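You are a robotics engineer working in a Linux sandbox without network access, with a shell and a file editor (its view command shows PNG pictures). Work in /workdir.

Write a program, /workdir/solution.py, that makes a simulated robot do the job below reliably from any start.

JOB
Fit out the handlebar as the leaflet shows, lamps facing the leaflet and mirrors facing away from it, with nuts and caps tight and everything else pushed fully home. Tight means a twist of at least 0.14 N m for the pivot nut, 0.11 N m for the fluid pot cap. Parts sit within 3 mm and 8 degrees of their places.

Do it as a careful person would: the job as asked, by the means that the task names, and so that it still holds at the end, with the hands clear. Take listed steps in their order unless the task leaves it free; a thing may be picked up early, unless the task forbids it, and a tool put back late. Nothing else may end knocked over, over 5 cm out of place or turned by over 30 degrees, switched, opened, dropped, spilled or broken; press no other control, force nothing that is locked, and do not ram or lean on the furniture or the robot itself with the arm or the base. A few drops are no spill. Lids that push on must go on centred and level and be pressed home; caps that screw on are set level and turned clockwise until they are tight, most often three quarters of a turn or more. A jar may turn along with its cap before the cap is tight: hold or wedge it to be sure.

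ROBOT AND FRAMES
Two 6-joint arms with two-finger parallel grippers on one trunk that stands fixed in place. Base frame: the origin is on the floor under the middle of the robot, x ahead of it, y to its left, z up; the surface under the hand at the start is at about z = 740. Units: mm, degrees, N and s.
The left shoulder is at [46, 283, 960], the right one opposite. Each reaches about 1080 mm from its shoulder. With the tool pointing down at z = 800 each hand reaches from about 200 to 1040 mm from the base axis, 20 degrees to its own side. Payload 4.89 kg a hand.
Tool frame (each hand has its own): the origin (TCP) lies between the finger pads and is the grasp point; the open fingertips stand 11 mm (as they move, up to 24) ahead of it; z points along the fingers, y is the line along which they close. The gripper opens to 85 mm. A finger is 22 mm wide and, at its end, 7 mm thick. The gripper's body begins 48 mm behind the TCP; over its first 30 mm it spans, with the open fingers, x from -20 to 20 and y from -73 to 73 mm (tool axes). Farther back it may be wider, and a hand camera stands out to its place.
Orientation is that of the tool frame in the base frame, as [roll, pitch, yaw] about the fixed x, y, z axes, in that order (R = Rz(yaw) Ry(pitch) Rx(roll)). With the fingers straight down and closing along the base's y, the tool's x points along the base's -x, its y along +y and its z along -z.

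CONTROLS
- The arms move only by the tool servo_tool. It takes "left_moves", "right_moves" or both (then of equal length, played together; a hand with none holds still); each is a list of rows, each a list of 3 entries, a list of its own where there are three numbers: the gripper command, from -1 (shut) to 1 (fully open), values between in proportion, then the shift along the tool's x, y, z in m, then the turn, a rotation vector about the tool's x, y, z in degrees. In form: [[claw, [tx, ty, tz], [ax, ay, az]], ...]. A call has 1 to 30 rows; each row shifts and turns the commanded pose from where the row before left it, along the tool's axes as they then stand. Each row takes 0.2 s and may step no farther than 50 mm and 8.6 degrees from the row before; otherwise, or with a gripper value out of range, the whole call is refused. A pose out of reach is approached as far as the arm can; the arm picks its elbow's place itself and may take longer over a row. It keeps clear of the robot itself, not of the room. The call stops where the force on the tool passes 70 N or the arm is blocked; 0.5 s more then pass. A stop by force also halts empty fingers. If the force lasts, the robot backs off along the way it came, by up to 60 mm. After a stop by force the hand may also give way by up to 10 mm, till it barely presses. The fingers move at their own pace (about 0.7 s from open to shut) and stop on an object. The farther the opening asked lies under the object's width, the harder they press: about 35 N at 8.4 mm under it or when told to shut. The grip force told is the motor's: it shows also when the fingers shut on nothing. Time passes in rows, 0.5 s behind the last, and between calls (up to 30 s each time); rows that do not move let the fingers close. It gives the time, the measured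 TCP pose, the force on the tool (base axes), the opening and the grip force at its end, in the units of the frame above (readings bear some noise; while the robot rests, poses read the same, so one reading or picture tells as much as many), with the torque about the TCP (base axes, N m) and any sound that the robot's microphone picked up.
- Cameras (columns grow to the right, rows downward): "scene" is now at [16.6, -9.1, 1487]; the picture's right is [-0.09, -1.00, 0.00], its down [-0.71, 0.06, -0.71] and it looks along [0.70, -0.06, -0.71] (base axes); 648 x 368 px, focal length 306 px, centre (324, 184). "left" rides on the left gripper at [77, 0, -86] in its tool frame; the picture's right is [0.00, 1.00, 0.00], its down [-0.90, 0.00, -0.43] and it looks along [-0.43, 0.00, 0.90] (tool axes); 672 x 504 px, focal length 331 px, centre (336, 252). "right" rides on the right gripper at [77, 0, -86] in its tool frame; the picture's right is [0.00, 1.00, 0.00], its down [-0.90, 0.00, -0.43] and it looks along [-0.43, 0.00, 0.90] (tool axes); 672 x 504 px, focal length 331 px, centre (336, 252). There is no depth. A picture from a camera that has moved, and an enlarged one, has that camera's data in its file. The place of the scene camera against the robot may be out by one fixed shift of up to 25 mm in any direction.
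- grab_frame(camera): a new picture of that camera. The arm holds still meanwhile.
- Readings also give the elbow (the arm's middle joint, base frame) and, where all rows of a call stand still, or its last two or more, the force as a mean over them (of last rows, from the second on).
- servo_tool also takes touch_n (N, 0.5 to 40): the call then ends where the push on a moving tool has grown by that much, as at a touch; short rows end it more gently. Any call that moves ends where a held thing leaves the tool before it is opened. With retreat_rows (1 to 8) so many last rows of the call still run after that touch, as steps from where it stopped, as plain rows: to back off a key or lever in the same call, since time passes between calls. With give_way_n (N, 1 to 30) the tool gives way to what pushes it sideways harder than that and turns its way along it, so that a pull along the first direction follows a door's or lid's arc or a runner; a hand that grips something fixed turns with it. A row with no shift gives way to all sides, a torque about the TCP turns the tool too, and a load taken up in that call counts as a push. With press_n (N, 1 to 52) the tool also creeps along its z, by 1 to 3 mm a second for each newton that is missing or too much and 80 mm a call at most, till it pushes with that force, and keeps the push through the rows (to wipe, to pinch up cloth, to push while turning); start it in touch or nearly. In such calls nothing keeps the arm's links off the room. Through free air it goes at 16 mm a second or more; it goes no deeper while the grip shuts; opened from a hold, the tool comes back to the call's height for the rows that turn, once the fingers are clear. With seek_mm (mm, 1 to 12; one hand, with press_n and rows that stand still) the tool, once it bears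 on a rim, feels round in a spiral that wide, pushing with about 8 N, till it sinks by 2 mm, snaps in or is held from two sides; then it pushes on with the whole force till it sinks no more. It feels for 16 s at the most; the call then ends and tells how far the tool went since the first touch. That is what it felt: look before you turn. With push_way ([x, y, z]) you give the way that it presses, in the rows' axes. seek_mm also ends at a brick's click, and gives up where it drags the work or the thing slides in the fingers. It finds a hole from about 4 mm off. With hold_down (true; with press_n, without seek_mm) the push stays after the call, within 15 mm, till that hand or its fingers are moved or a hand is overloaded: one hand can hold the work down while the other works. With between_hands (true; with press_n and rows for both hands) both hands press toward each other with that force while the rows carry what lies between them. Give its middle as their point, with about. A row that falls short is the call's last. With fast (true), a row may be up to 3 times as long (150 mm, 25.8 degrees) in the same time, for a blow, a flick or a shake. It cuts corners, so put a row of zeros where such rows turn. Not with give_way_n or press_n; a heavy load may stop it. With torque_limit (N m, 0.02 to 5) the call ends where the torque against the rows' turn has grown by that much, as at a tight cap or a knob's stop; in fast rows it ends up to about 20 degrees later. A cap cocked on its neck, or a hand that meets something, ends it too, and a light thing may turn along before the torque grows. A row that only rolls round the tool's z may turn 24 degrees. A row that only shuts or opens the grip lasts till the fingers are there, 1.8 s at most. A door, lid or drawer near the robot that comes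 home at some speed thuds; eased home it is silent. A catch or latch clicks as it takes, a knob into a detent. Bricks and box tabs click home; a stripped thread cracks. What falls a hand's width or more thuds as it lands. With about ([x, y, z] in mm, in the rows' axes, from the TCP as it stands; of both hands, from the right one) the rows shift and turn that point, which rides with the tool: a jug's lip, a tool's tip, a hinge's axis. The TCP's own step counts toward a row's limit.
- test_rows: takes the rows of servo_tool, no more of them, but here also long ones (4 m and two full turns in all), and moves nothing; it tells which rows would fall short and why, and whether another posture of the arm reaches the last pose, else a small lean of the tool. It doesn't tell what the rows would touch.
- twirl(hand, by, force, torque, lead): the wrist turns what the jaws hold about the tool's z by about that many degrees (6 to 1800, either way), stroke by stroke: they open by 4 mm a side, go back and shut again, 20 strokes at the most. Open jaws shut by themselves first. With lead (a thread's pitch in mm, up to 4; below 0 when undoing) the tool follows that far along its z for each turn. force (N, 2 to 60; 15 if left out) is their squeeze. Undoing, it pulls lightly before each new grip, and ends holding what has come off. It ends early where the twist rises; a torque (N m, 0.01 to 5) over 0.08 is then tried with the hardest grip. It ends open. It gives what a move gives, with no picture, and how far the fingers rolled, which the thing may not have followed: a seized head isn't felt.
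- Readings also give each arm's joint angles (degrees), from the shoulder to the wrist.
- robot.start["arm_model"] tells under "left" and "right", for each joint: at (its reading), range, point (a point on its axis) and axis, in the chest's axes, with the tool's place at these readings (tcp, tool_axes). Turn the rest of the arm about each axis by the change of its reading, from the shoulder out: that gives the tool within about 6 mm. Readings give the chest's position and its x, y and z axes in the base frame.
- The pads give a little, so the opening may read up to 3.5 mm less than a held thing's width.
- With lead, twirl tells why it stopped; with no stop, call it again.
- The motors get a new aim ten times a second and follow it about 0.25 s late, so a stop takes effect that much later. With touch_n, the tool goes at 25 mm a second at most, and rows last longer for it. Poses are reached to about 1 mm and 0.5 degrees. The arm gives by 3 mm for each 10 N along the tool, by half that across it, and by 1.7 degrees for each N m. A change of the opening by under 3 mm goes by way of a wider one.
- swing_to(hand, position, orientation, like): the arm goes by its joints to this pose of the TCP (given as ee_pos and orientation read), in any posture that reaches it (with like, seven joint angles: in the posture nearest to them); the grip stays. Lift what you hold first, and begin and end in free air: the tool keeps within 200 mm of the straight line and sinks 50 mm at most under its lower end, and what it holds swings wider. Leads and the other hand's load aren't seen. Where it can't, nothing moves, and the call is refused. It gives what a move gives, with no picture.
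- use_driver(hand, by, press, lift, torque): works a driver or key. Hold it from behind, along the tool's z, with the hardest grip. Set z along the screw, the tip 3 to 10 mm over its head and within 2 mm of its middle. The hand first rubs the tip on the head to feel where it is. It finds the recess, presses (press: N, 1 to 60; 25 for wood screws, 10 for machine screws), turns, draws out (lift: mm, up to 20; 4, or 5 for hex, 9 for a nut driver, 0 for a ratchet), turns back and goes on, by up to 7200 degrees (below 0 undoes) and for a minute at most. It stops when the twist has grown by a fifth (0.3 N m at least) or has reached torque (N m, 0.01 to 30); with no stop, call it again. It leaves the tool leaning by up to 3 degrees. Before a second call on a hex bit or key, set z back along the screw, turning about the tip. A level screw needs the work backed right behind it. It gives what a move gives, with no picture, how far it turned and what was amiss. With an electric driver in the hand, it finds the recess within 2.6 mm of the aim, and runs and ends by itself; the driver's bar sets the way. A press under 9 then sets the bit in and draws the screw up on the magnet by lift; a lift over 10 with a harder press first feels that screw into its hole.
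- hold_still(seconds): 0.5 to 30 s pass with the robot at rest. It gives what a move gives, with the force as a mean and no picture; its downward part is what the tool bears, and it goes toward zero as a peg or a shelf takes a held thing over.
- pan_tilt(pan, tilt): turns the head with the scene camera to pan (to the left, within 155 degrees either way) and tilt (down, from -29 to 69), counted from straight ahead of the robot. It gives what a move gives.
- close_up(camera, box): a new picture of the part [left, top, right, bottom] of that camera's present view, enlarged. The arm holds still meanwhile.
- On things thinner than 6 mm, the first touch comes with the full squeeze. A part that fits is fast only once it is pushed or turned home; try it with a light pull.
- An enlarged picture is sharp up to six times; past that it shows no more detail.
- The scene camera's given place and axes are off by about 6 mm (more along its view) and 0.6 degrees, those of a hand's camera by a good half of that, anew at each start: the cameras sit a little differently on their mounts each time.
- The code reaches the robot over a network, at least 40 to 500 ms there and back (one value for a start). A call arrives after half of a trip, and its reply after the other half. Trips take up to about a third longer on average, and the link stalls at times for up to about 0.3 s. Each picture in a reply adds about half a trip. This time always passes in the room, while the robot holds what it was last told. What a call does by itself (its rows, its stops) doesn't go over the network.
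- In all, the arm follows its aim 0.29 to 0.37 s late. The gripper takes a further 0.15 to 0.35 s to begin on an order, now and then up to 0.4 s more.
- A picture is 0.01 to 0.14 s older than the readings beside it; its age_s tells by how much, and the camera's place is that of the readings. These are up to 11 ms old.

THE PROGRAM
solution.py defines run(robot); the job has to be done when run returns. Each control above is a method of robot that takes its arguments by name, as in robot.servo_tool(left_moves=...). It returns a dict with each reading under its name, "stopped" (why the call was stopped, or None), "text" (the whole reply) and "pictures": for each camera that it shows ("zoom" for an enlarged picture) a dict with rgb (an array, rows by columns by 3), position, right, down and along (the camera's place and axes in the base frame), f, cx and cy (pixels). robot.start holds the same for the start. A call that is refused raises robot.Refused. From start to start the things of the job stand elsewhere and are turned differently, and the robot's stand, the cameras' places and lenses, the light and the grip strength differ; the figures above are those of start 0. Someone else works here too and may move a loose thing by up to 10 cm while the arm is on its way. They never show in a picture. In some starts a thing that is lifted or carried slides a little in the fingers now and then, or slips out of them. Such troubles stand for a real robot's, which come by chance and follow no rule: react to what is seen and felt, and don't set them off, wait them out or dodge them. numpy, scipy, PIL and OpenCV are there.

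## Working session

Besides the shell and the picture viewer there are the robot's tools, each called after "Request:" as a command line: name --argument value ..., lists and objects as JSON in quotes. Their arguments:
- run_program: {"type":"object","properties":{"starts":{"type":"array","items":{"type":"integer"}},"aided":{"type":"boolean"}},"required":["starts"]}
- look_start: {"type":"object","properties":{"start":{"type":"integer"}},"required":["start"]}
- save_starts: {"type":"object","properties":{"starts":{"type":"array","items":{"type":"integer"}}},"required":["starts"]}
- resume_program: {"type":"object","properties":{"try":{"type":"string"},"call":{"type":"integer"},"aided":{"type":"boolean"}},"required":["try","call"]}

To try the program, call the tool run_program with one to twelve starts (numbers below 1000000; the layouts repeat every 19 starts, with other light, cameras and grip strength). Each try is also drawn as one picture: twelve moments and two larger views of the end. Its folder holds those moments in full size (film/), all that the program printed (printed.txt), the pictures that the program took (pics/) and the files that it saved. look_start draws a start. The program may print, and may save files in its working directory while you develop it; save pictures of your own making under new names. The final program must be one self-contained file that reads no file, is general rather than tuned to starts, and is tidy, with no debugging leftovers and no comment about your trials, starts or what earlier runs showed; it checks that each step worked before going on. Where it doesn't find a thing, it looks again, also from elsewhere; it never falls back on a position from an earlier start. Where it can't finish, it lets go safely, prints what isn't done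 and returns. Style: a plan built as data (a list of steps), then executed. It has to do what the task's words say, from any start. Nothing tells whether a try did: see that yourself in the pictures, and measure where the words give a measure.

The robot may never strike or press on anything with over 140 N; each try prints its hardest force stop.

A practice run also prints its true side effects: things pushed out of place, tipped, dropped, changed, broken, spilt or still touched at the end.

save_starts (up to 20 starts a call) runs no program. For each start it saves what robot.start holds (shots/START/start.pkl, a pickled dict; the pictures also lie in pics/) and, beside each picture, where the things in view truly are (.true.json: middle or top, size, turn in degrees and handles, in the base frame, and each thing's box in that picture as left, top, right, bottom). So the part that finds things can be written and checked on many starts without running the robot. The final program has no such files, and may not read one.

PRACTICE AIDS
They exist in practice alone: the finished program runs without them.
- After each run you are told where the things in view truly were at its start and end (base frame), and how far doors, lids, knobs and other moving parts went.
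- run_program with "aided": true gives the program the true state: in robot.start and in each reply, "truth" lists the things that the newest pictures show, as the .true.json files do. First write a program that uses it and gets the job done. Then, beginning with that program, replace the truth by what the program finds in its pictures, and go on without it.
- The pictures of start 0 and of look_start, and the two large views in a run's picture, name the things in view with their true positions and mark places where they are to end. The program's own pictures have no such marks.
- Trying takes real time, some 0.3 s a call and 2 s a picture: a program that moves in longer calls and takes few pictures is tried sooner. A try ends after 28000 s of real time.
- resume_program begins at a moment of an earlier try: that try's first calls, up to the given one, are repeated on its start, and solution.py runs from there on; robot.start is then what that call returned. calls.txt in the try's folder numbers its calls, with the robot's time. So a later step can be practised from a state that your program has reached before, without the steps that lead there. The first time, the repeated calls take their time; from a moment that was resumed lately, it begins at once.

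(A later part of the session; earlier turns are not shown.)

Request:
run_program --starts '[0,8,10,12,17,5]'

```text
start 0: the program ran to its end; ended at 61 s after 37 calls; force stops 0; side effects: none; picture: runs/011_start0/film.png
truly, at the start (base frame, mm): ribbed grip middle [579.0, 258.0, 764.0], turned 180.0 degrees; brake lever middle [660.0, 148.0, 755.0], turned 90.0 degrees; ribbed grip middle [579.0, -338.0, 764.0], turned 0.0 degrees; brake lever middle [651.0, -228.0, 755.0], turned -94.0 degrees; bar-end weight middle [580.0, 376.0, 764.0], turned -180.0 degrees; yellow-button switch pod middle [551.0, 126.0, 764.0], turned -167.0 degrees; bar-end weight middle [580.0, -456.0, 764.0], turned 0.0 degrees; red-button switch pod middle [551.0, -198.0, 766.0], turned -4.0 degrees; handlebar mirror middle [846.0, 340.0, 836.0], turned -90.0 degrees; pivot nut middle [535.0, 5.0, 750.0], turned -73.0 degrees; fluid pot cap middle [635.0, -47.0, 747.0], turned -87.0 degrees; indicator lamp middle [659.0, 388.0, 770.0], turned -90.0 degrees; handlebar mirror middle [846.0, -420.0, 836.0], turned -90.0 degrees; pivot nut middle [634.0, -103.0, 750.0], turned -88.0 degrees; fluid pot cap middle [612.0, 21.0, 747.0], turned -64.0 degrees; indicator lamp middle [659.0, -468.0, 770.0], turned -90.0 degrees
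truly, at the end (base frame, mm): ribbed grip middle [579.0, 258.0, 764.0], turned 180.0 degrees; brake lever middle [660.0, 148.0, 755.0], turned 90.0 degrees; ribbed grip middle [579.0, -338.0, 764.0], turned 0.0 degrees; brake lever middle [651.0, -228.0, 755.0], turned -94.0 degrees; bar-end weight middle [580.0, 376.0, 764.0], turned -180.0 degrees; yellow-button switch pod middle [551.0, 126.0, 764.0], turned -167.0 degrees; bar-end weight middle [580.0, -456.0, 764.0], turned 0.0 degrees; red-button switch pod middle [551.0, -198.0, 766.0], turned -4.0 degrees; handlebar mirror middle [846.0, 340.0, 836.0], turned -90.0 degrees; pivot nut middle [535.0, 5.0, 750.0], turned -73.0 degrees; fluid pot cap middle [635.0, -47.0, 747.0], turned -87.0 degrees; indicator lamp middle [659.0, 388.0, 770.0], turned -90.0 degrees; handlebar mirror middle [846.0, -420.0, 836.0], turned -90.0 degrees; pivot nut middle [634.0, -103.0, 750.0], turned -88.0 degrees; fluid pot cap middle [612.0, 21.0, 747.0], turned -64.0 degrees; indicator lamp middle [659.0, -468.0, 770.0], turned -90.0 degrees
10.7 0: p[614.4, -396.5, 972.8] o[-179.9, -15.7, -180.0] F[-0.9, 0.5, -0.1] M[0.0, 0.0, 0.0] gap 85.0/0.1  
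13.7 1: p[591.8, -150.0, 969.0] o[-179.8, -15.7, -180.0] F[0.0, 0.3, -0.2] M[0.02, -0.02, -0.02] gap 85.0/0.1  
16.4 2: p[660.4, -71.5, 954.8] o[-179.9, 22.4, 179.9] F[0.3, -0.1, -0.2] M[-0.01, 0.01, -0.01] gap 85.0/0.1  
20.1 3: p[769.5, -122.4, 976.7] o[180.0, -0.4, -105.1] F[0.7, 0.2, -0.1] M[-0.04, 0.03, 0.03] gap 85.0/0.0  
23.8 4: p[744.2, -70.8, 959.7] o[-180.0, -3.4, 179.8] F[0.8, 0.8, 0.2] M[0.03, 0.01, -0.01] gap 85.0/0.2  
27.2 5: p[744.9, -46.9, 965.6] o[-179.9, 2.4, 109.8] F[0.6, -0.3, 0.1] M[0.04, -0.03, 0.02] gap 85.0/0.1  
30.9 6: p[730.1, -422.2, 989.8] o[-179.9, 14.3, 179.8] F[0.2, -0.3, -0.3] M[-0.01, 0.0, 0.0] gap 85.0/0.0  
37.5 0: p[613.3, 319.0, 969.6] o[179.8, -15.5, -180.0] F[0.3, 1.0, 0.1] M[0.03, 0.02, -0.02] gap 85.4/0.1  
40.6 1: p[592.9, 69.5, 971.5] o[179.7, -15.5, -179.9] F[0.1, -0.8, 0.4] M[0.02, -0.03, -0.02] gap 85.4/0.0  
43.3 2: p[658.1, -11.0, 954.1] o[-180.0, 22.3, 179.8] F[0.2, 0.6, 0.3] M[0.05, 0.02, -0.01] gap 85.4/0.0  
46.9 3: p[768.9, 40.5, 976.7] o[-180.0, -0.4, 105.1] F[0.3, -0.7, 0.2] M[0.0, -0.01, 0.0] gap 85.4/0.2  
50.6 4: p[744.8, -10.7, 961.7] o[-179.8, -3.3, -179.8] F[0.4, -0.3, 0.7] M[-0.01, 0.02, -0.02] gap 85.4/0.1  
54.1 5: p[743.5, -33.3, 965.1] o[179.9, 2.4, -109.8] F[0.2, -0.7, -0.5] M[-0.01, -0.02, 0.0] gap 85.4/0.0  
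57.8 6: p[727.7, 335.8, 987.1] o[-180.0, 14.5, -179.8] F[0.4, 0.7, 1.2] M[0.01, -0.02, 0.04] gap 85.4/0.1  
real 62.72766184806824

start 8: the program ran to its end; ended at 54 s after 37 calls; force stops 0; side effects: none; picture: runs/011_start8/film.png
truly, at the start (base frame, mm): ribbed grip middle [579.0, 258.0, 764.0], turned 180.0 degrees; brake lever middle [660.0, 148.0, 755.0], turned 90.0 degrees; ribbed grip middle [579.0, -338.0, 764.0], turned 0.0 degrees; brake lever middle [651.0, -228.0, 755.0], turned -94.0 degrees; bar-end weight middle [580.0, 376.0, 764.0], turned -180.0 degrees; yellow-button switch pod middle [638.0, 8.0, 764.0], turned 179.0 degrees; bar-end weight middle [580.0, -456.0, 764.0], turned 0.0 degrees; red-button switch pod middle [565.0, -202.0, 766.0], turned -10.0 degrees; handlebar mirror middle [846.0, 340.0, 836.0], turned -90.0 degrees; pivot nut middle [544.0, 88.0, 750.0], turned -63.0 degrees; fluid pot cap middle [554.0, 22.0, 747.0], turned -87.0 degrees; indicator lamp middle [659.0, 388.0, 770.0], turned -90.0 degrees; handlebar mirror middle [846.0, -420.0, 836.0], turned -90.0 degrees; pivot nut middle [651.0, -52.0, 750.0], turned -90.0 degrees; fluid pot cap middle [642.0, -102.0, 747.0], turned -70.0 degrees; indicator lamp middle [659.0, -468.0, 770.0], turned -90.0 degrees
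truly, at the end (base frame, mm): ribbed grip middle [579.0, 258.0, 764.0], turned 180.0 degrees; brake lever middle [660.0, 148.0, 755.0], turned 90.0 degrees; ribbed grip middle [579.0, -338.0, 764.0], turned 0.0 degrees; brake lever middle [651.0, -228.0, 755.0], turned -94.0 degrees; bar-end weight middle [580.0, 376.0, 764.0], turned -180.0 degrees; yellow-button switch pod middle [638.0, 8.0, 764.0], turned 179.0 degrees; bar-end weight middle [580.0, -456.0, 764.0], turned 0.0 degrees; red-button switch pod middle [565.0, -202.0, 766.0], turned -10.0 degrees; handlebar mirror middle [846.0, 340.0, 836.0], turned -90.0 degrees; pivot nut middle [544.0, 88.0, 750.0], turned -63.0 degrees; fluid pot cap middle [554.0, 22.0, 747.0], turned -87.0 degrees; indicator lamp middle [659.0, 388.0, 770.0], turned -90.0 degrees; handlebar mirror middle [846.0, -420.0, 836.0], turned -90.0 degrees; pivot nut middle [651.0, -52.0, 750.0], turned -90.0 degrees; fluid pot cap middle [642.0, -102.0, 747.0], turned -70.0 degrees; indicator lamp middle [659.0, -468.0, 770.0], turned -90.0 degrees
9.0 0: p[615.8, -401.4, 973.3] o[-179.9, -15.4, 180.0] F[0.2, 0.4, -0.2] M[-0.03, -0.02, -0.01] gap 85.3/0.1  
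11.9 1: p[593.0, -148.9, 970.8] o[-179.9, -15.4, 180.0] F[0.3, -0.4, 0.8] M[0.04, 0.0, 0.0] gap 85.3/0.0  
14.2 2: p[659.3, -70.0, 953.9] o[-180.0, 22.6, 179.9] F[-0.4, 0.1, -0.1] M[-0.01, -0.01, 0.01] gap 85.3/0.0  
17.6 3: p[768.8, -121.9, 977.5] o[180.0, -0.6, -105.1] F[-0.9, -0.2, -0.7] M[-0.01, 0.0, 0.01] gap 85.3/0.1  
20.9 4: p[744.2, -71.8, 960.5] o[-180.0, -3.4, -180.0] F[-0.3, 0.2, -0.5] M[0.01, 0.0, -0.02] gap 85.3/0.1  
24.1 5: p[745.6, -47.0, 965.4] o[179.8, 2.6, 109.9] F[-0.6, -0.9, 0.6] M[0.01, 0.02, 0.0] gap 85.3/0.0  
27.5 6: p[731.4, -420.4, 989.2] o[179.9, 14.7, 179.8] F[-0.2, -0.1, -0.2] M[0.01, -0.02, 0.0] gap 85.3/0.1  
33.5 0: p[612.6, 319.6, 972.3] o[179.9, -15.6, -180.0] F[0.7, 0.6, 0.2] M[0.01, 0.01, -0.05] gap 85.3/0.1  
36.2 1: p[592.5, 71.4, 970.0] o[179.9, -15.5, -180.0] F[-0.5, 0.1, -1.0] M[-0.01, -0.03, -0.02] gap 85.3/0.1  
38.5 2: p[657.9, -10.5, 953.7] o[180.0, 22.6, 179.9] F[-0.5, 0.5, -0.1] M[-0.01, -0.01, 0.01] gap 85.3/0.0  
41.8 3: p[769.8, 41.1, 976.0] o[-180.0, -0.3, 105.1] F[-0.3, -0.6, -0.3] M[0.01, -0.01, -0.02] gap 85.3/0.2  
45.1 4: p[744.4, -10.8, 960.0] o[-179.9, -3.5, -179.9] F[0.0, -0.3, -0.5] M[0.01, -0.03, 0.01] gap 85.3/0.1  
48.3 5: p[743.8, -32.9, 965.0] o[180.0, 2.5, -109.8] F[-0.3, 0.1, 0.4] M[-0.02, 0.01, 0.0] gap 85.3/0.0  
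51.7 6: p[732.7, 338.6, 988.0] o[180.0, 14.7, -179.6] F[0.5, 0.2, 0.0] M[-0.03, 0.0, 0.03] gap 85.3/0.0  
real 59.99066662788391

start 10: the program ran to its end; ended at 56 s after 37 calls; force stops 0; side effects: none; picture: runs/011_start10/film.png
truly, at the start (base frame, mm): ribbed grip middle [579.0, 258.0, 764.0], turned 180.0 degrees; brake lever middle [660.0, 148.0, 755.0], turned 90.0 degrees; ribbed grip middle [579.0, -338.0, 764.0], turned 0.0 degrees; brake lever middle [630.0, -237.0, 748.0], turned -90.0 degrees; bar-end weight middle [580.0, 376.0, 764.0], turned -180.0 degrees; yellow-button switch pod middle [542.0, 116.0, 764.0], turned 178.0 degrees; bar-end weight middle [580.0, -456.0, 764.0], turned 0.0 degrees; red-button switch pod middle [564.0, -201.0, 766.0], turned -7.0 degrees; handlebar mirror middle [846.0, 340.0, 836.0], turned -90.0 degrees; pivot nut middle [604.0, 59.0, 750.0], turned -109.0 degrees; fluid pot cap middle [638.0, -17.0, 747.0], turned -83.0 degrees; indicator lamp middle [659.0, 388.0, 770.0], turned -90.0 degrees; handlebar mirror middle [846.0, -420.0, 836.0], turned -90.0 degrees; pivot nut middle [645.0, -102.0, 750.0], turned -86.0 degrees; fluid pot cap middle [549.0, -114.0, 747.0], turned -76.0 degrees; indicator lamp middle [659.0, -468.0, 770.0], turned -90.0 degrees
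truly, at the end (base frame, mm): ribbed grip middle [579.0, 258.0, 764.0], turned 180.0 degrees; brake lever middle [660.0, 148.0, 755.0], turned 90.0 degrees; ribbed grip middle [579.0, -338.0, 764.0], turned 0.0 degrees; brake lever middle [630.0, -237.0, 748.0], turned -90.0 degrees; bar-end weight middle [580.0, 376.0, 764.0], turned -180.0 degrees; yellow-button switch pod middle [542.0, 116.0, 764.0], turned 178.0 degrees; bar-end weight middle [580.0, -456.0, 764.0], turned 0.0 degrees; red-button switch pod middle [564.0, -201.0, 766.0], turned -7.0 degrees; handlebar mirror middle [846.0, 340.0, 836.0], turned -90.0 degrees; pivot nut middle [604.0, 59.0, 750.0], turned -109.0 degrees; fluid pot cap middle [638.0, -17.0, 747.0], turned -83.0 degrees; indicator lamp middle [659.0, 388.0, 770.0], turned -90.0 degrees; handlebar mirror middle [846.0, -420.0, 836.0], turned -90.0 degrees; pivot nut middle [645.0, -102.0, 750.0], turned -86.0 degrees; fluid pot cap middle [549.0, -114.0, 747.0], turned -76.0 degrees; indicator lamp middle [659.0, -468.0, 770.0], turned -90.0 degrees
9.7 0: p[613.0, -398.3, 971.5] o[-179.9, -15.5, 179.9] F[-0.9, -0.5, -0.7] M[0.03, -0.01, -0.01] gap 85.1/0.1  
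12.5 1: p[596.2, -148.9, 969.9] o[-179.9, -15.4, 179.9] F[0.0, 0.4, 0.1] M[0.01, 0.0, 0.03] gap 85.1/0.0  
14.9 2: p[661.2, -69.0, 954.9] o[-179.9, 22.4, 179.8] F[-1.4, -0.3, 0.6] M[-0.02, 0.0, -0.01] gap 85.1/0.0  
18.4 3: p[770.1, -119.8, 976.9] o[179.8, -0.6, -105.0] F[0.5, -0.2, -0.4] M[0.0, 0.01, -0.02] gap 85.1/0.0  
21.7 4: p[743.9, -70.2, 959.9] o[179.9, -3.5, 179.9] F[0.5, 0.3, 0.5] M[0.02, -0.01, 0.0] gap 85.1/0.0  
24.9 5: p[744.9, -45.8, 965.4] o[-179.7, 2.6, 110.0] F[-1.0, 0.4, -0.1] M[0.01, 0.02, 0.0] gap 85.1/0.1  
28.3 6: p[730.6, -418.3, 991.6] o[179.9, 14.6, 179.9] F[0.2, -0.3, 0.4] M[-0.01, 0.0, -0.01] gap 85.1/0.1  
34.5 0: p[614.6, 318.8, 973.2] o[-179.9, -15.5, -180.0] F[-0.1, -1.1, -0.7] M[0.0, -0.01, 0.01] gap 85.1/0.0  
37.4 1: p[590.6, 68.4, 971.9] o[180.0, -15.6, -180.0] F[0.3, 0.6, 0.4] M[-0.03, 0.02, 0.0] gap 85.1/0.1  
39.7 2: p[656.4, -9.5, 954.4] o[-180.0, 22.3, 179.8] F[-0.8, -0.3, 0.5] M[0.0, 0.02, 0.04] gap 85.1/0.0  
43.2 3: p[769.0, 42.6, 976.7] o[-179.7, -0.4, 105.1] F[0.6, -0.4, 0.0] M[0.01, 0.01, 0.0] gap 85.1/0.1  
46.6 4: p[744.2, -9.3, 960.7] o[-179.8, -3.5, 180.0] F[0.7, -0.5, -0.1] M[0.02, -0.02, 0.01] gap 85.1/0.1  
49.8 5: p[744.3, -33.0, 966.2] o[179.9, 2.5, -110.0] F[-0.4, 0.7, 0.5] M[0.0, -0.01, 0.04] gap 85.1/0.2  
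53.2 6: p[734.7, 339.7, 990.9] o[179.9, 14.6, 180.0] F[-0.3, 0.2, -1.1] M[-0.03, 0.01, 0.0] gap 85.1/0.0  
real 62.5647406578064

start 12: the program ran to its end; ended at 66 s after 37 calls; force stops 0; side effects: none; picture: runs/011_start12/film.png
truly, at the start (base frame, mm): ribbed grip middle [579.0, 258.0, 764.0], turned 180.0 degrees; brake lever middle [659.0, 146.0, 755.0], turned 89.0 degrees; ribbed grip middle [579.0, -338.0, 764.0], turned 0.0 degrees; brake lever middle [648.0, -226.0, 755.0], turned -97.0 degrees; bar-end weight middle [580.0, 376.0, 764.0], turned -180.0 degrees; yellow-button switch pod middle [556.0, 141.0, 764.0], turned 167.0 degrees; bar-end weight middle [580.0, -456.0, 764.0], turned 0.0 degrees; red-button switch pod middle [571.0, -196.0, 766.0], turned 0.0 degrees; handlebar mirror middle [846.0, 340.0, 836.0], turned -90.0 degrees; pivot nut middle [715.0, 91.0, 750.0], turned -103.0 degrees; fluid pot cap middle [584.0, 34.0, 747.0], turned -98.0 degrees; indicator lamp middle [659.0, 388.0, 770.0], turned -90.0 degrees; handlebar mirror middle [846.0, -420.0, 836.0], turned -90.0 degrees; pivot nut middle [537.0, -121.0, 750.0], turned -85.0 degrees; fluid pot cap middle [593.0, -106.0, 747.0], turned -78.0 degrees; indicator lamp middle [659.0, -468.0, 770.0], turned -90.0 degrees
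truly, at the end (base frame, mm): ribbed grip middle [579.0, 258.0, 764.0], turned 180.0 degrees; brake lever middle [659.0, 146.0, 755.0], turned 89.0 degrees; ribbed grip middle [579.0, -338.0, 764.0], turned 0.0 degrees; brake lever middle [648.0, -226.0, 755.0], turned -97.0 degrees; bar-end weight middle [580.0, 376.0, 764.0], turned -180.0 degrees; yellow-button switch pod middle [556.0, 141.0, 764.0], turned 167.0 degrees; bar-end weight middle [580.0, -456.0, 764.0], turned 0.0 degrees; red-button switch pod middle [571.0, -196.0, 766.0], turned 0.0 degrees; handlebar mirror middle [846.0, 340.0, 836.0], turned -90.0 degrees; pivot nut middle [715.0, 91.0, 750.0], turned -103.0 degrees; fluid pot cap middle [584.0, 34.0, 747.0], turned -98.0 degrees; indicator lamp middle [659.0, 388.0, 770.0], turned -90.0 degrees; handlebar mirror middle [846.0, -420.0, 836.0], turned -90.0 degrees; pivot nut middle [537.0, -121.0, 750.0], turned -85.0 degrees; fluid pot cap middle [593.0, -106.0, 747.0], turned -78.0 degrees; indicator lamp middle [659.0, -468.0, 770.0], turned -90.0 degrees
11.7 0: p[613.4, -399.0, 972.3] o[-179.8, -15.3, -180.0] F[-0.2, -0.4, -0.3] M[0.0, 0.01, -0.02] gap 84.9/0.0  
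15.0 1: p[594.9, -149.5, 969.9] o[-179.8, -15.3, 179.9] F[-0.7, 0.0, -0.6] M[0.04, 0.01, -0.02] gap 84.9/0.0  
18.0 2: p[660.6, -69.7, 954.8] o[-179.9, 22.5, 179.9] F[0.3, -0.2, -0.6] M[-0.02, 0.01, -0.03] gap 84.9/0.0  
21.9 3: p[768.5, -120.6, 977.2] o[-180.0, -0.5, -105.1] F[0.0, 0.1, 0.6] M[0.0, 0.04, 0.02] gap 84.9/0.1  
25.9 4: p[743.4, -69.4, 960.3] o[-179.9, -3.5, 179.8] F[0.4, -0.4, 0.3] M[-0.03, 0.0, -0.03] gap 84.9/0.1  
29.6 5: p[743.9, -46.6, 965.5] o[-179.9, 2.6, 110.0] F[-0.3, 0.7, -0.2] M[-0.01, 0.02, 0.04] gap 84.9/0.0  
33.6 6: p[729.1, -419.6, 987.5] o[-179.8, 14.6, -179.9] F[0.2, -0.3, 0.1] M[-0.03, 0.02, 0.01] gap 84.9/0.0  
40.6 0: p[617.0, 323.0, 970.3] o[-179.9, -15.5, 179.9] F[0.2, -0.2, 0.5] M[-0.02, 0.01, 0.02] gap 85.0/0.2  
43.9 1: p[594.2, 67.9, 970.5] o[-179.9, -15.5, -180.0] F[0.5, -0.5, -0.7] M[-0.01, 0.02, 0.0] gap 85.0/0.0  
46.9 2: p[659.3, -11.6, 953.4] o[179.9, 22.4, 179.8] F[0.6, 0.3, -0.2] M[-0.02, -0.01, 0.02] gap 85.0/0.1  
50.9 3: p[768.3, 42.3, 976.8] o[-179.8, -0.6, 105.3] F[0.3, 0.3, 0.4] M[0.03, -0.01, 0.0] gap 85.0/0.0  
54.8 4: p[744.7, -9.1, 960.0] o[-180.0, -3.3, 179.9] F[-0.4, 0.0, -0.4] M[-0.02, 0.0, 0.01] gap 85.0/0.1  
58.6 5: p[744.2, -32.9, 966.0] o[179.8, 2.5, -109.8] F[-0.2, -0.3, -0.2] M[0.0, 0.01, 0.01] gap 85.0/0.1  
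62.7 6: p[729.3, 337.8, 990.8] o[-179.8, 14.7, 179.9] F[0.4, 0.2, 0.1] M[0.05, 0.0, 0.01] gap 85.0/0.1  
real 70.06220602989197

start 17: the program ran to its end; ended at 50 s after 37 calls; force stops 0; side effects: none; picture: runs/011_start17/film.png
truly, at the start (base frame, mm): ribbed grip middle [579.0, 258.0, 764.0], turned 180.0 degrees; brake lever middle [660.0, 148.0, 755.0], turned 90.0 degrees; ribbed grip middle [579.0, -338.0, 764.0], turned 0.0 degrees; brake lever middle [651.0, -228.0, 755.0], turned -94.0 degrees; bar-end weight middle [580.0, 376.0, 764.0], turned -180.0 degrees; yellow-button switch pod middle [549.0, 148.0, 764.0], turned 165.0 degrees; bar-end weight middle [580.0, -456.0, 764.0], turned 0.0 degrees; red-button switch pod middle [561.0, -204.0, 766.0], turned -23.0 degrees; handlebar mirror middle [846.0, 340.0, 836.0], turned -90.0 degrees; pivot nut middle [559.0, 65.0, 750.0], turned -91.0 degrees; fluid pot cap middle [628.0, 21.0, 747.0], turned -56.0 degrees; indicator lamp middle [659.0, 388.0, 770.0], turned -90.0 degrees; handlebar mirror middle [846.0, -420.0, 836.0], turned -90.0 degrees; pivot nut middle [556.0, -136.0, 750.0], turned -115.0 degrees; fluid pot cap middle [622.0, -85.0, 747.0], turned -52.0 degrees; indicator lamp middle [659.0, -468.0, 770.0], turned -90.0 degrees
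truly, at the end (base frame, mm): ribbed grip middle [579.0, 258.0, 764.0], turned 180.0 degrees; brake lever middle [660.0, 148.0, 755.0], turned 90.0 degrees; ribbed grip middle [579.0, -338.0, 764.0], turned 0.0 degrees; brake lever middle [651.0, -228.0, 755.0], turned -94.0 degrees; bar-end weight middle [580.0, 376.0, 764.0], turned -180.0 degrees; yellow-button switch pod middle [549.0, 148.0, 764.0], turned 165.0 degrees; bar-end weight middle [580.0, -456.0, 764.0], turned 0.0 degrees; red-button switch pod middle [561.0, -204.0, 766.0], turned -23.0 degrees; handlebar mirror middle [846.0, 340.0, 836.0], turned -90.0 degrees; pivot nut middle [559.0, 65.0, 750.0], turned -91.0 degrees; fluid pot cap middle [628.0, 21.0, 747.0], turned -56.0 degrees; indicator lamp middle [659.0, 388.0, 770.0], turned -90.0 degrees; handlebar mirror middle [846.0, -420.0, 836.0], turned -90.0 degrees; pivot nut middle [556.0, -136.0, 750.0], turned -115.0 degrees; fluid pot cap middle [622.0, -85.0, 747.0], turned -52.0 degrees; indicator lamp middle [659.0, -468.0, 770.0], turned -90.0 degrees
8.9 0: p[613.9, -399.7, 971.5] o[-179.8, -15.5, 179.9] F[0.6, 0.0, 0.4] M[-0.05, -0.02, -0.02] gap 85.3/0.0  
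11.4 1: p[592.8, -148.0, 969.6] o[-179.8, -15.5, 179.9] F[-0.4, -0.4, 0.3] M[0.01, -0.01, 0.0] gap 85.3/0.2  
13.5 2: p[658.2, -71.0, 953.4] o[179.9, 22.4, 179.8] F[-0.5, 0.3, -0.4] M[-0.02, 0.01, 0.0] gap 85.3/0.1  
16.6 3: p[768.3, -121.7, 977.3] o[179.8, -0.4, -105.0] F[-0.1, 0.1, -0.1] M[-0.04, 0.0, -0.02] gap 85.3/0.0  
19.6 4: p[743.0, -70.7, 960.9] o[-179.9, -3.4, 179.9] F[-0.9, 0.2, -0.8] M[-0.01, -0.02, -0.01] gap 85.3/0.0  
22.5 5: p[743.1, -47.6, 965.6] o[-179.9, 2.5, 109.7] F[0.3, 0.3, 0.2] M[-0.01, 0.01, 0.01] gap 85.3/0.1  
25.6 6: p[729.2, -419.8, 989.5] o[-179.9, 14.7, 180.0] F[0.8, 0.1, 0.9] M[0.03, 0.02, -0.02] gap 85.3/0.2  
31.1 0: p[614.2, 320.2, 971.1] o[-179.9, -15.6, 179.9] F[0.1, -0.3, -0.3] M[0.03, -0.02, -0.05] gap 85.2/0.0  
33.6 1: p[591.8, 69.3, 969.5] o[-179.9, -15.5, -180.0] F[-0.6, 1.1, -0.1] M[0.01, 0.01, -0.01] gap 85.2/0.0  
35.7 2: p[657.8, -10.1, 954.6] o[-180.0, 22.4, 179.8] F[0.6, 0.3, 0.6] M[-0.01, 0.01, 0.01] gap 85.2/0.0  
38.8 3: p[768.3, 41.6, 976.9] o[179.9, -0.5, 104.9] F[1.0, -0.5, -0.1] M[0.0, 0.03, -0.02] gap 85.2/0.0  
41.9 4: p[743.6, -10.0, 960.6] o[-179.9, -3.5, -179.8] F[-0.6, 0.6, 0.5] M[-0.02, 0.01, 0.01] gap 85.2/0.1  
44.8 5: p[744.5, -32.7, 965.9] o[179.8, 2.3, -109.9] F[0.2, -0.8, -0.2] M[-0.03, 0.02, -0.01] gap 85.2/0.1  
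47.8 6: p[730.5, 341.7, 987.5] o[180.0, 14.7, -179.9] F[-0.3, -0.8, 0.2] M[-0.02, 0.0, 0.01] gap 85.2/0.2  
real 59.12738919258118

start 5: the program ran to its end; ended at 49 s after 37 calls; force stops 0; side effects: none; picture: runs/011_start5/film.png
truly, at the start (base frame, mm): ribbed grip middle [579.0, 258.0, 764.0], turned 180.0 degrees; brake lever middle [660.0, 148.0, 755.0], turned 90.0 degrees; ribbed grip middle [579.0, -338.0, 764.0], turned 0.0 degrees; brake lever middle [653.0, -228.0, 755.0], turned -97.0 degrees; bar-end weight middle [580.0, 376.0, 764.0], turned -180.0 degrees; yellow-button switch pod middle [556.0, 114.0, 764.0], turned 150.0 degrees; bar-end weight middle [580.0, -456.0, 764.0], turned 0.0 degrees; red-button switch pod middle [562.0, -208.0, 766.0], turned 7.0 degrees; handlebar mirror middle [846.0, 340.0, 836.0], turned -90.0 degrees; pivot nut middle [650.0, 13.0, 750.0], turned -57.0 degrees; fluid pot cap middle [545.0, 12.0, 747.0], turned -67.0 degrees; indicator lamp middle [659.0, 388.0, 770.0], turned -90.0 degrees; handlebar mirror middle [846.0, -420.0, 836.0], turned -90.0 degrees; pivot nut middle [533.0, -162.0, 750.0], turned -76.0 degrees; fluid pot cap middle [644.0, -100.0, 747.0], turned -56.0 degrees; indicator lamp middle [659.0, -468.0, 770.0], turned -90.0 degrees
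truly, at the end (base frame, mm): ribbed grip middle [579.0, 258.0, 764.0], turned 180.0 degrees; brake lever middle [660.0, 148.0, 755.0], turned 90.0 degrees; ribbed grip middle [579.0, -338.0, 764.0], turned 0.0 degrees; brake lever middle [653.0, -228.0, 755.0], turned -97.0 degrees; bar-end weight middle [580.0, 376.0, 764.0], turned -180.0 degrees; yellow-button switch pod middle [556.0, 114.0, 764.0], turned 150.0 degrees; bar-end weight middle [580.0, -456.0, 764.0], turned 0.0 degrees; red-button switch pod middle [562.0, -208.0, 766.0], turned 7.0 degrees; handlebar mirror middle [846.0, 340.0, 836.0], turned -90.0 degrees; pivot nut middle [650.0, 13.0, 750.0], turned -57.0 degrees; fluid pot cap middle [545.0, 12.0, 747.0], turned -67.0 degrees; indicator lamp middle [659.0, 388.0, 770.0], turned -90.0 degrees; handlebar mirror middle [846.0, -420.0, 836.0], turned -90.0 degrees; pivot nut middle [533.0, -162.0, 750.0], turned -76.0 degrees; fluid pot cap middle [644.0, -100.0, 747.0], turned -56.0 degrees; indicator lamp middle [659.0, -468.0, 770.0], turned -90.0 degrees
8.8 0: p[612.2, -400.3, 970.1] o[-179.9, -15.3, 179.9] F[0.0, 0.2, -0.1] M[0.02, 0.01, 0.02] gap 85.2/0.0  
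11.2 1: p[593.5, -149.3, 970.7] o[-179.8, -15.2, 179.9] F[0.4, -0.2, 0.2] M[0.02, -0.01, 0.01] gap 85.2/0.1  
13.2 2: p[658.1, -70.2, 953.5] o[179.9, 22.4, 179.8] F[-0.4, -0.4, -0.3] M[-0.03, 0.05, -0.01] gap 85.2/0.0  
16.2 3: p[768.4, -120.4, 977.4] o[179.9, -0.5, -105.2] F[-0.2, -0.2, -0.6] M[-0.02, 0.02, 0.02] gap 85.2/0.0  
19.2 4: p[743.0, -70.4, 959.8] o[179.9, -3.4, 179.9] F[0.5, 0.0, -0.1] M[-0.01, -0.02, 0.0] gap 85.2/0.0  
21.9 5: p[744.1, -47.2, 965.6] o[-180.0, 2.7, 109.9] F[0.4, -0.1, -0.1] M[0.0, 0.01, -0.04] gap 85.2/0.1  
24.9 6: p[728.5, -420.3, 988.7] o[-179.8, 14.8, 179.9] F[-0.7, -0.1, -0.9] M[-0.03, 0.01, 0.01] gap 85.2/0.2  
30.2 0: p[612.4, 320.5, 971.3] o[179.8, -15.6, 180.0] F[-1.0, 0.2, 0.8] M[0.01, -0.01, -0.03] gap 85.0/0.0  
32.8 1: p[593.2, 70.9, 971.8] o[179.7, -15.5, 180.0] F[-0.1, 0.7, 0.5] M[0.02, -0.02, 0.02] gap 85.0/0.0  
34.8 2: p[658.2, -8.1, 954.1] o[-180.0, 22.3, 179.9] F[0.5, 0.5, 0.0] M[-0.03, 0.02, 0.05] gap 85.0/0.1  
37.8 3: p[768.8, 41.7, 977.0] o[-179.8, -0.4, 104.9] F[0.4, 0.1, 0.3] M[0.02, 0.0, 0.07] gap 85.0/0.0  
40.7 4: p[744.1, -9.5, 959.8] o[-180.0, -3.4, -179.9] F[0.0, 0.5, 0.0] M[-0.01, -0.01, -0.01] gap 85.0/0.1  
43.5 5: p[744.4, -32.6, 965.6] o[179.8, 2.4, -110.0] F[0.1, 0.6, 0.4] M[-0.01, 0.03, 0.01] gap 85.0/0.1  
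46.5 6: p[728.9, 341.2, 990.4] o[180.0, 14.4, 180.0] F[-0.2, -0.1, -0.4] M[0.01, 0.01, 0.02] gap 85.0/0.1  
real 58.591487407684326
```

```bash
cd /workdir; ls runs; cp zoomrun.py solution.py
```

```text
002_start1
003_start0
004_start0
005_start0
006_start0
007_start0
008_start0
009_start0
010_start0
011_start0
011_start10
011_start12
011_start17
011_start5
011_start8
```

Request:
run_program --starts '[0]'

```text
start 0: the program ran to its end; ended at 120 s after 95 calls; force stops 0; side effects: none; picture: runs/012_start0/film.png
truly, at the start (base frame, mm): ribbed grip middle [579.0, 258.0, 764.0], turned 180.0 degrees; brake lever middle [660.0, 148.0, 755.0], turned 90.0 degrees; ribbed grip middle [579.0, -338.0, 764.0], turned 0.0 degrees; brake lever middle [651.0, -228.0, 755.0], turned -94.0 degrees; bar-end weight middle [580.0, 376.0, 764.0], turned -180.0 degrees; yellow-button switch pod middle [551.0, 126.0, 764.0], turned -167.0 degrees; bar-end weight middle [580.0, -456.0, 764.0], turned 0.0 degrees; red-button switch pod middle [551.0, -198.0, 766.0], turned -4.0 degrees; handlebar mirror middle [846.0, 340.0, 836.0], turned -90.0 degrees; pivot nut middle [535.0, 5.0, 750.0], turned -73.0 degrees; fluid pot cap middle [635.0, -47.0, 747.0], turned -87.0 degrees; indicator lamp middle [659.0, 388.0, 770.0], turned -90.0 degrees; handlebar mirror middle [846.0, -420.0, 836.0], turned -90.0 degrees; pivot nut middle [634.0, -103.0, 750.0], turned -88.0 degrees; fluid pot cap middle [612.0, 21.0, 747.0], turned -64.0 degrees; indicator lamp middle [659.0, -468.0, 770.0], turned -90.0 degrees
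truly, at the end (base frame, mm): ribbed grip middle [579.0, 258.0, 764.0], turned 180.0 degrees; brake lever middle [660.0, 148.0, 755.0], turned 90.0 degrees; ribbed grip middle [579.0, -338.0, 764.0], turned 0.0 degrees; brake lever middle [651.0, -228.0, 755.0], turned -94.0 degrees; bar-end weight middle [580.0, 376.0, 764.0], turned -180.0 degrees; yellow-button switch pod middle [551.0, 126.0, 764.0], turned -167.0 degrees; bar-end weight middle [580.0, -456.0, 764.0], turned 0.0 degrees; red-button switch pod middle [551.0, -198.0, 766.0], turned -4.0 degrees; handlebar mirror middle [846.0, 340.0, 836.0], turned -90.0 degrees; pivot nut middle [535.0, 5.0, 750.0], turned -73.0 degrees; fluid pot cap middle [635.0, -47.0, 747.0], turned -87.0 degrees; indicator lamp middle [659.0, 388.0, 770.0], turned -90.0 degrees; handlebar mirror middle [846.0, -420.0, 836.0], turned -90.0 degrees; pivot nut middle [634.0, -103.0, 750.0], turned -88.0 degrees; fluid pot cap middle [612.0, 21.0, 747.0], turned -64.0 degrees; indicator lamp middle [659.0, -468.0, 770.0], turned -90.0 degrees
rpod nut levR [ 627. -170.  910.] [ 626.7 -169.7  911.2] None
rpod nut key levR [ 497. -170.  881.] [ 497.8 -167.6  880.8] None
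rpod key cap [ 551. -278.  878.] [ 553.  -280.2  878.8] None
key cap [628. -60. 890.] [626.7 -60.8 891.8] None
wR gR indR disp [ 647. -400.  910.] [ 648.5 -395.   910. ] None
wR gR indR disp [ 519. -420.  887.] [ 518.9 -421.7  887.4] None
wR indR disp [ 610. -552.  848.] [ 608.9 -551.1  850.9] None
mirR mirRh endR [ 619. -400.  952.] [ 616.8 -399.6  952.3] None
mirR mirRh endR [ 750. -559.  943.] [ 750.  -558.7  941.2] None
studR potR smirR sindR [ 754. -283.  920.] [ 757.1 -287.1  919.7] None
studR potR smirR sindR [ 766. -140.  944.] [ 763.5 -138.8  946. ] None
sdisp skey shead [751. -60. 944.] [751.4 -59.8 943.7] None
studR potR smirR skey [ 646. -140.  952.] [ 646.5 -140.9  952.8] None
ypod levL [627. 130. 910.] [627.  130.3 912.1] None
ypod levL [487. 130. 881.] [486.2 128.1 878.4] None
ypod [542. 233. 858.] [541.9 232.2 861. ] None
head [688. 298. 910.] [688.4 297.2 907.9] None
head [555. 298. 904.] [554.1 299.  905. ] None
head [656. 411. 883.] [657.4 411.5 884.5] None
endL studL [734. 293. 920.] [733.7 296.1 920.7] None
endL studL [761. 160. 964.] [761.1 155.9 960. ] None
```

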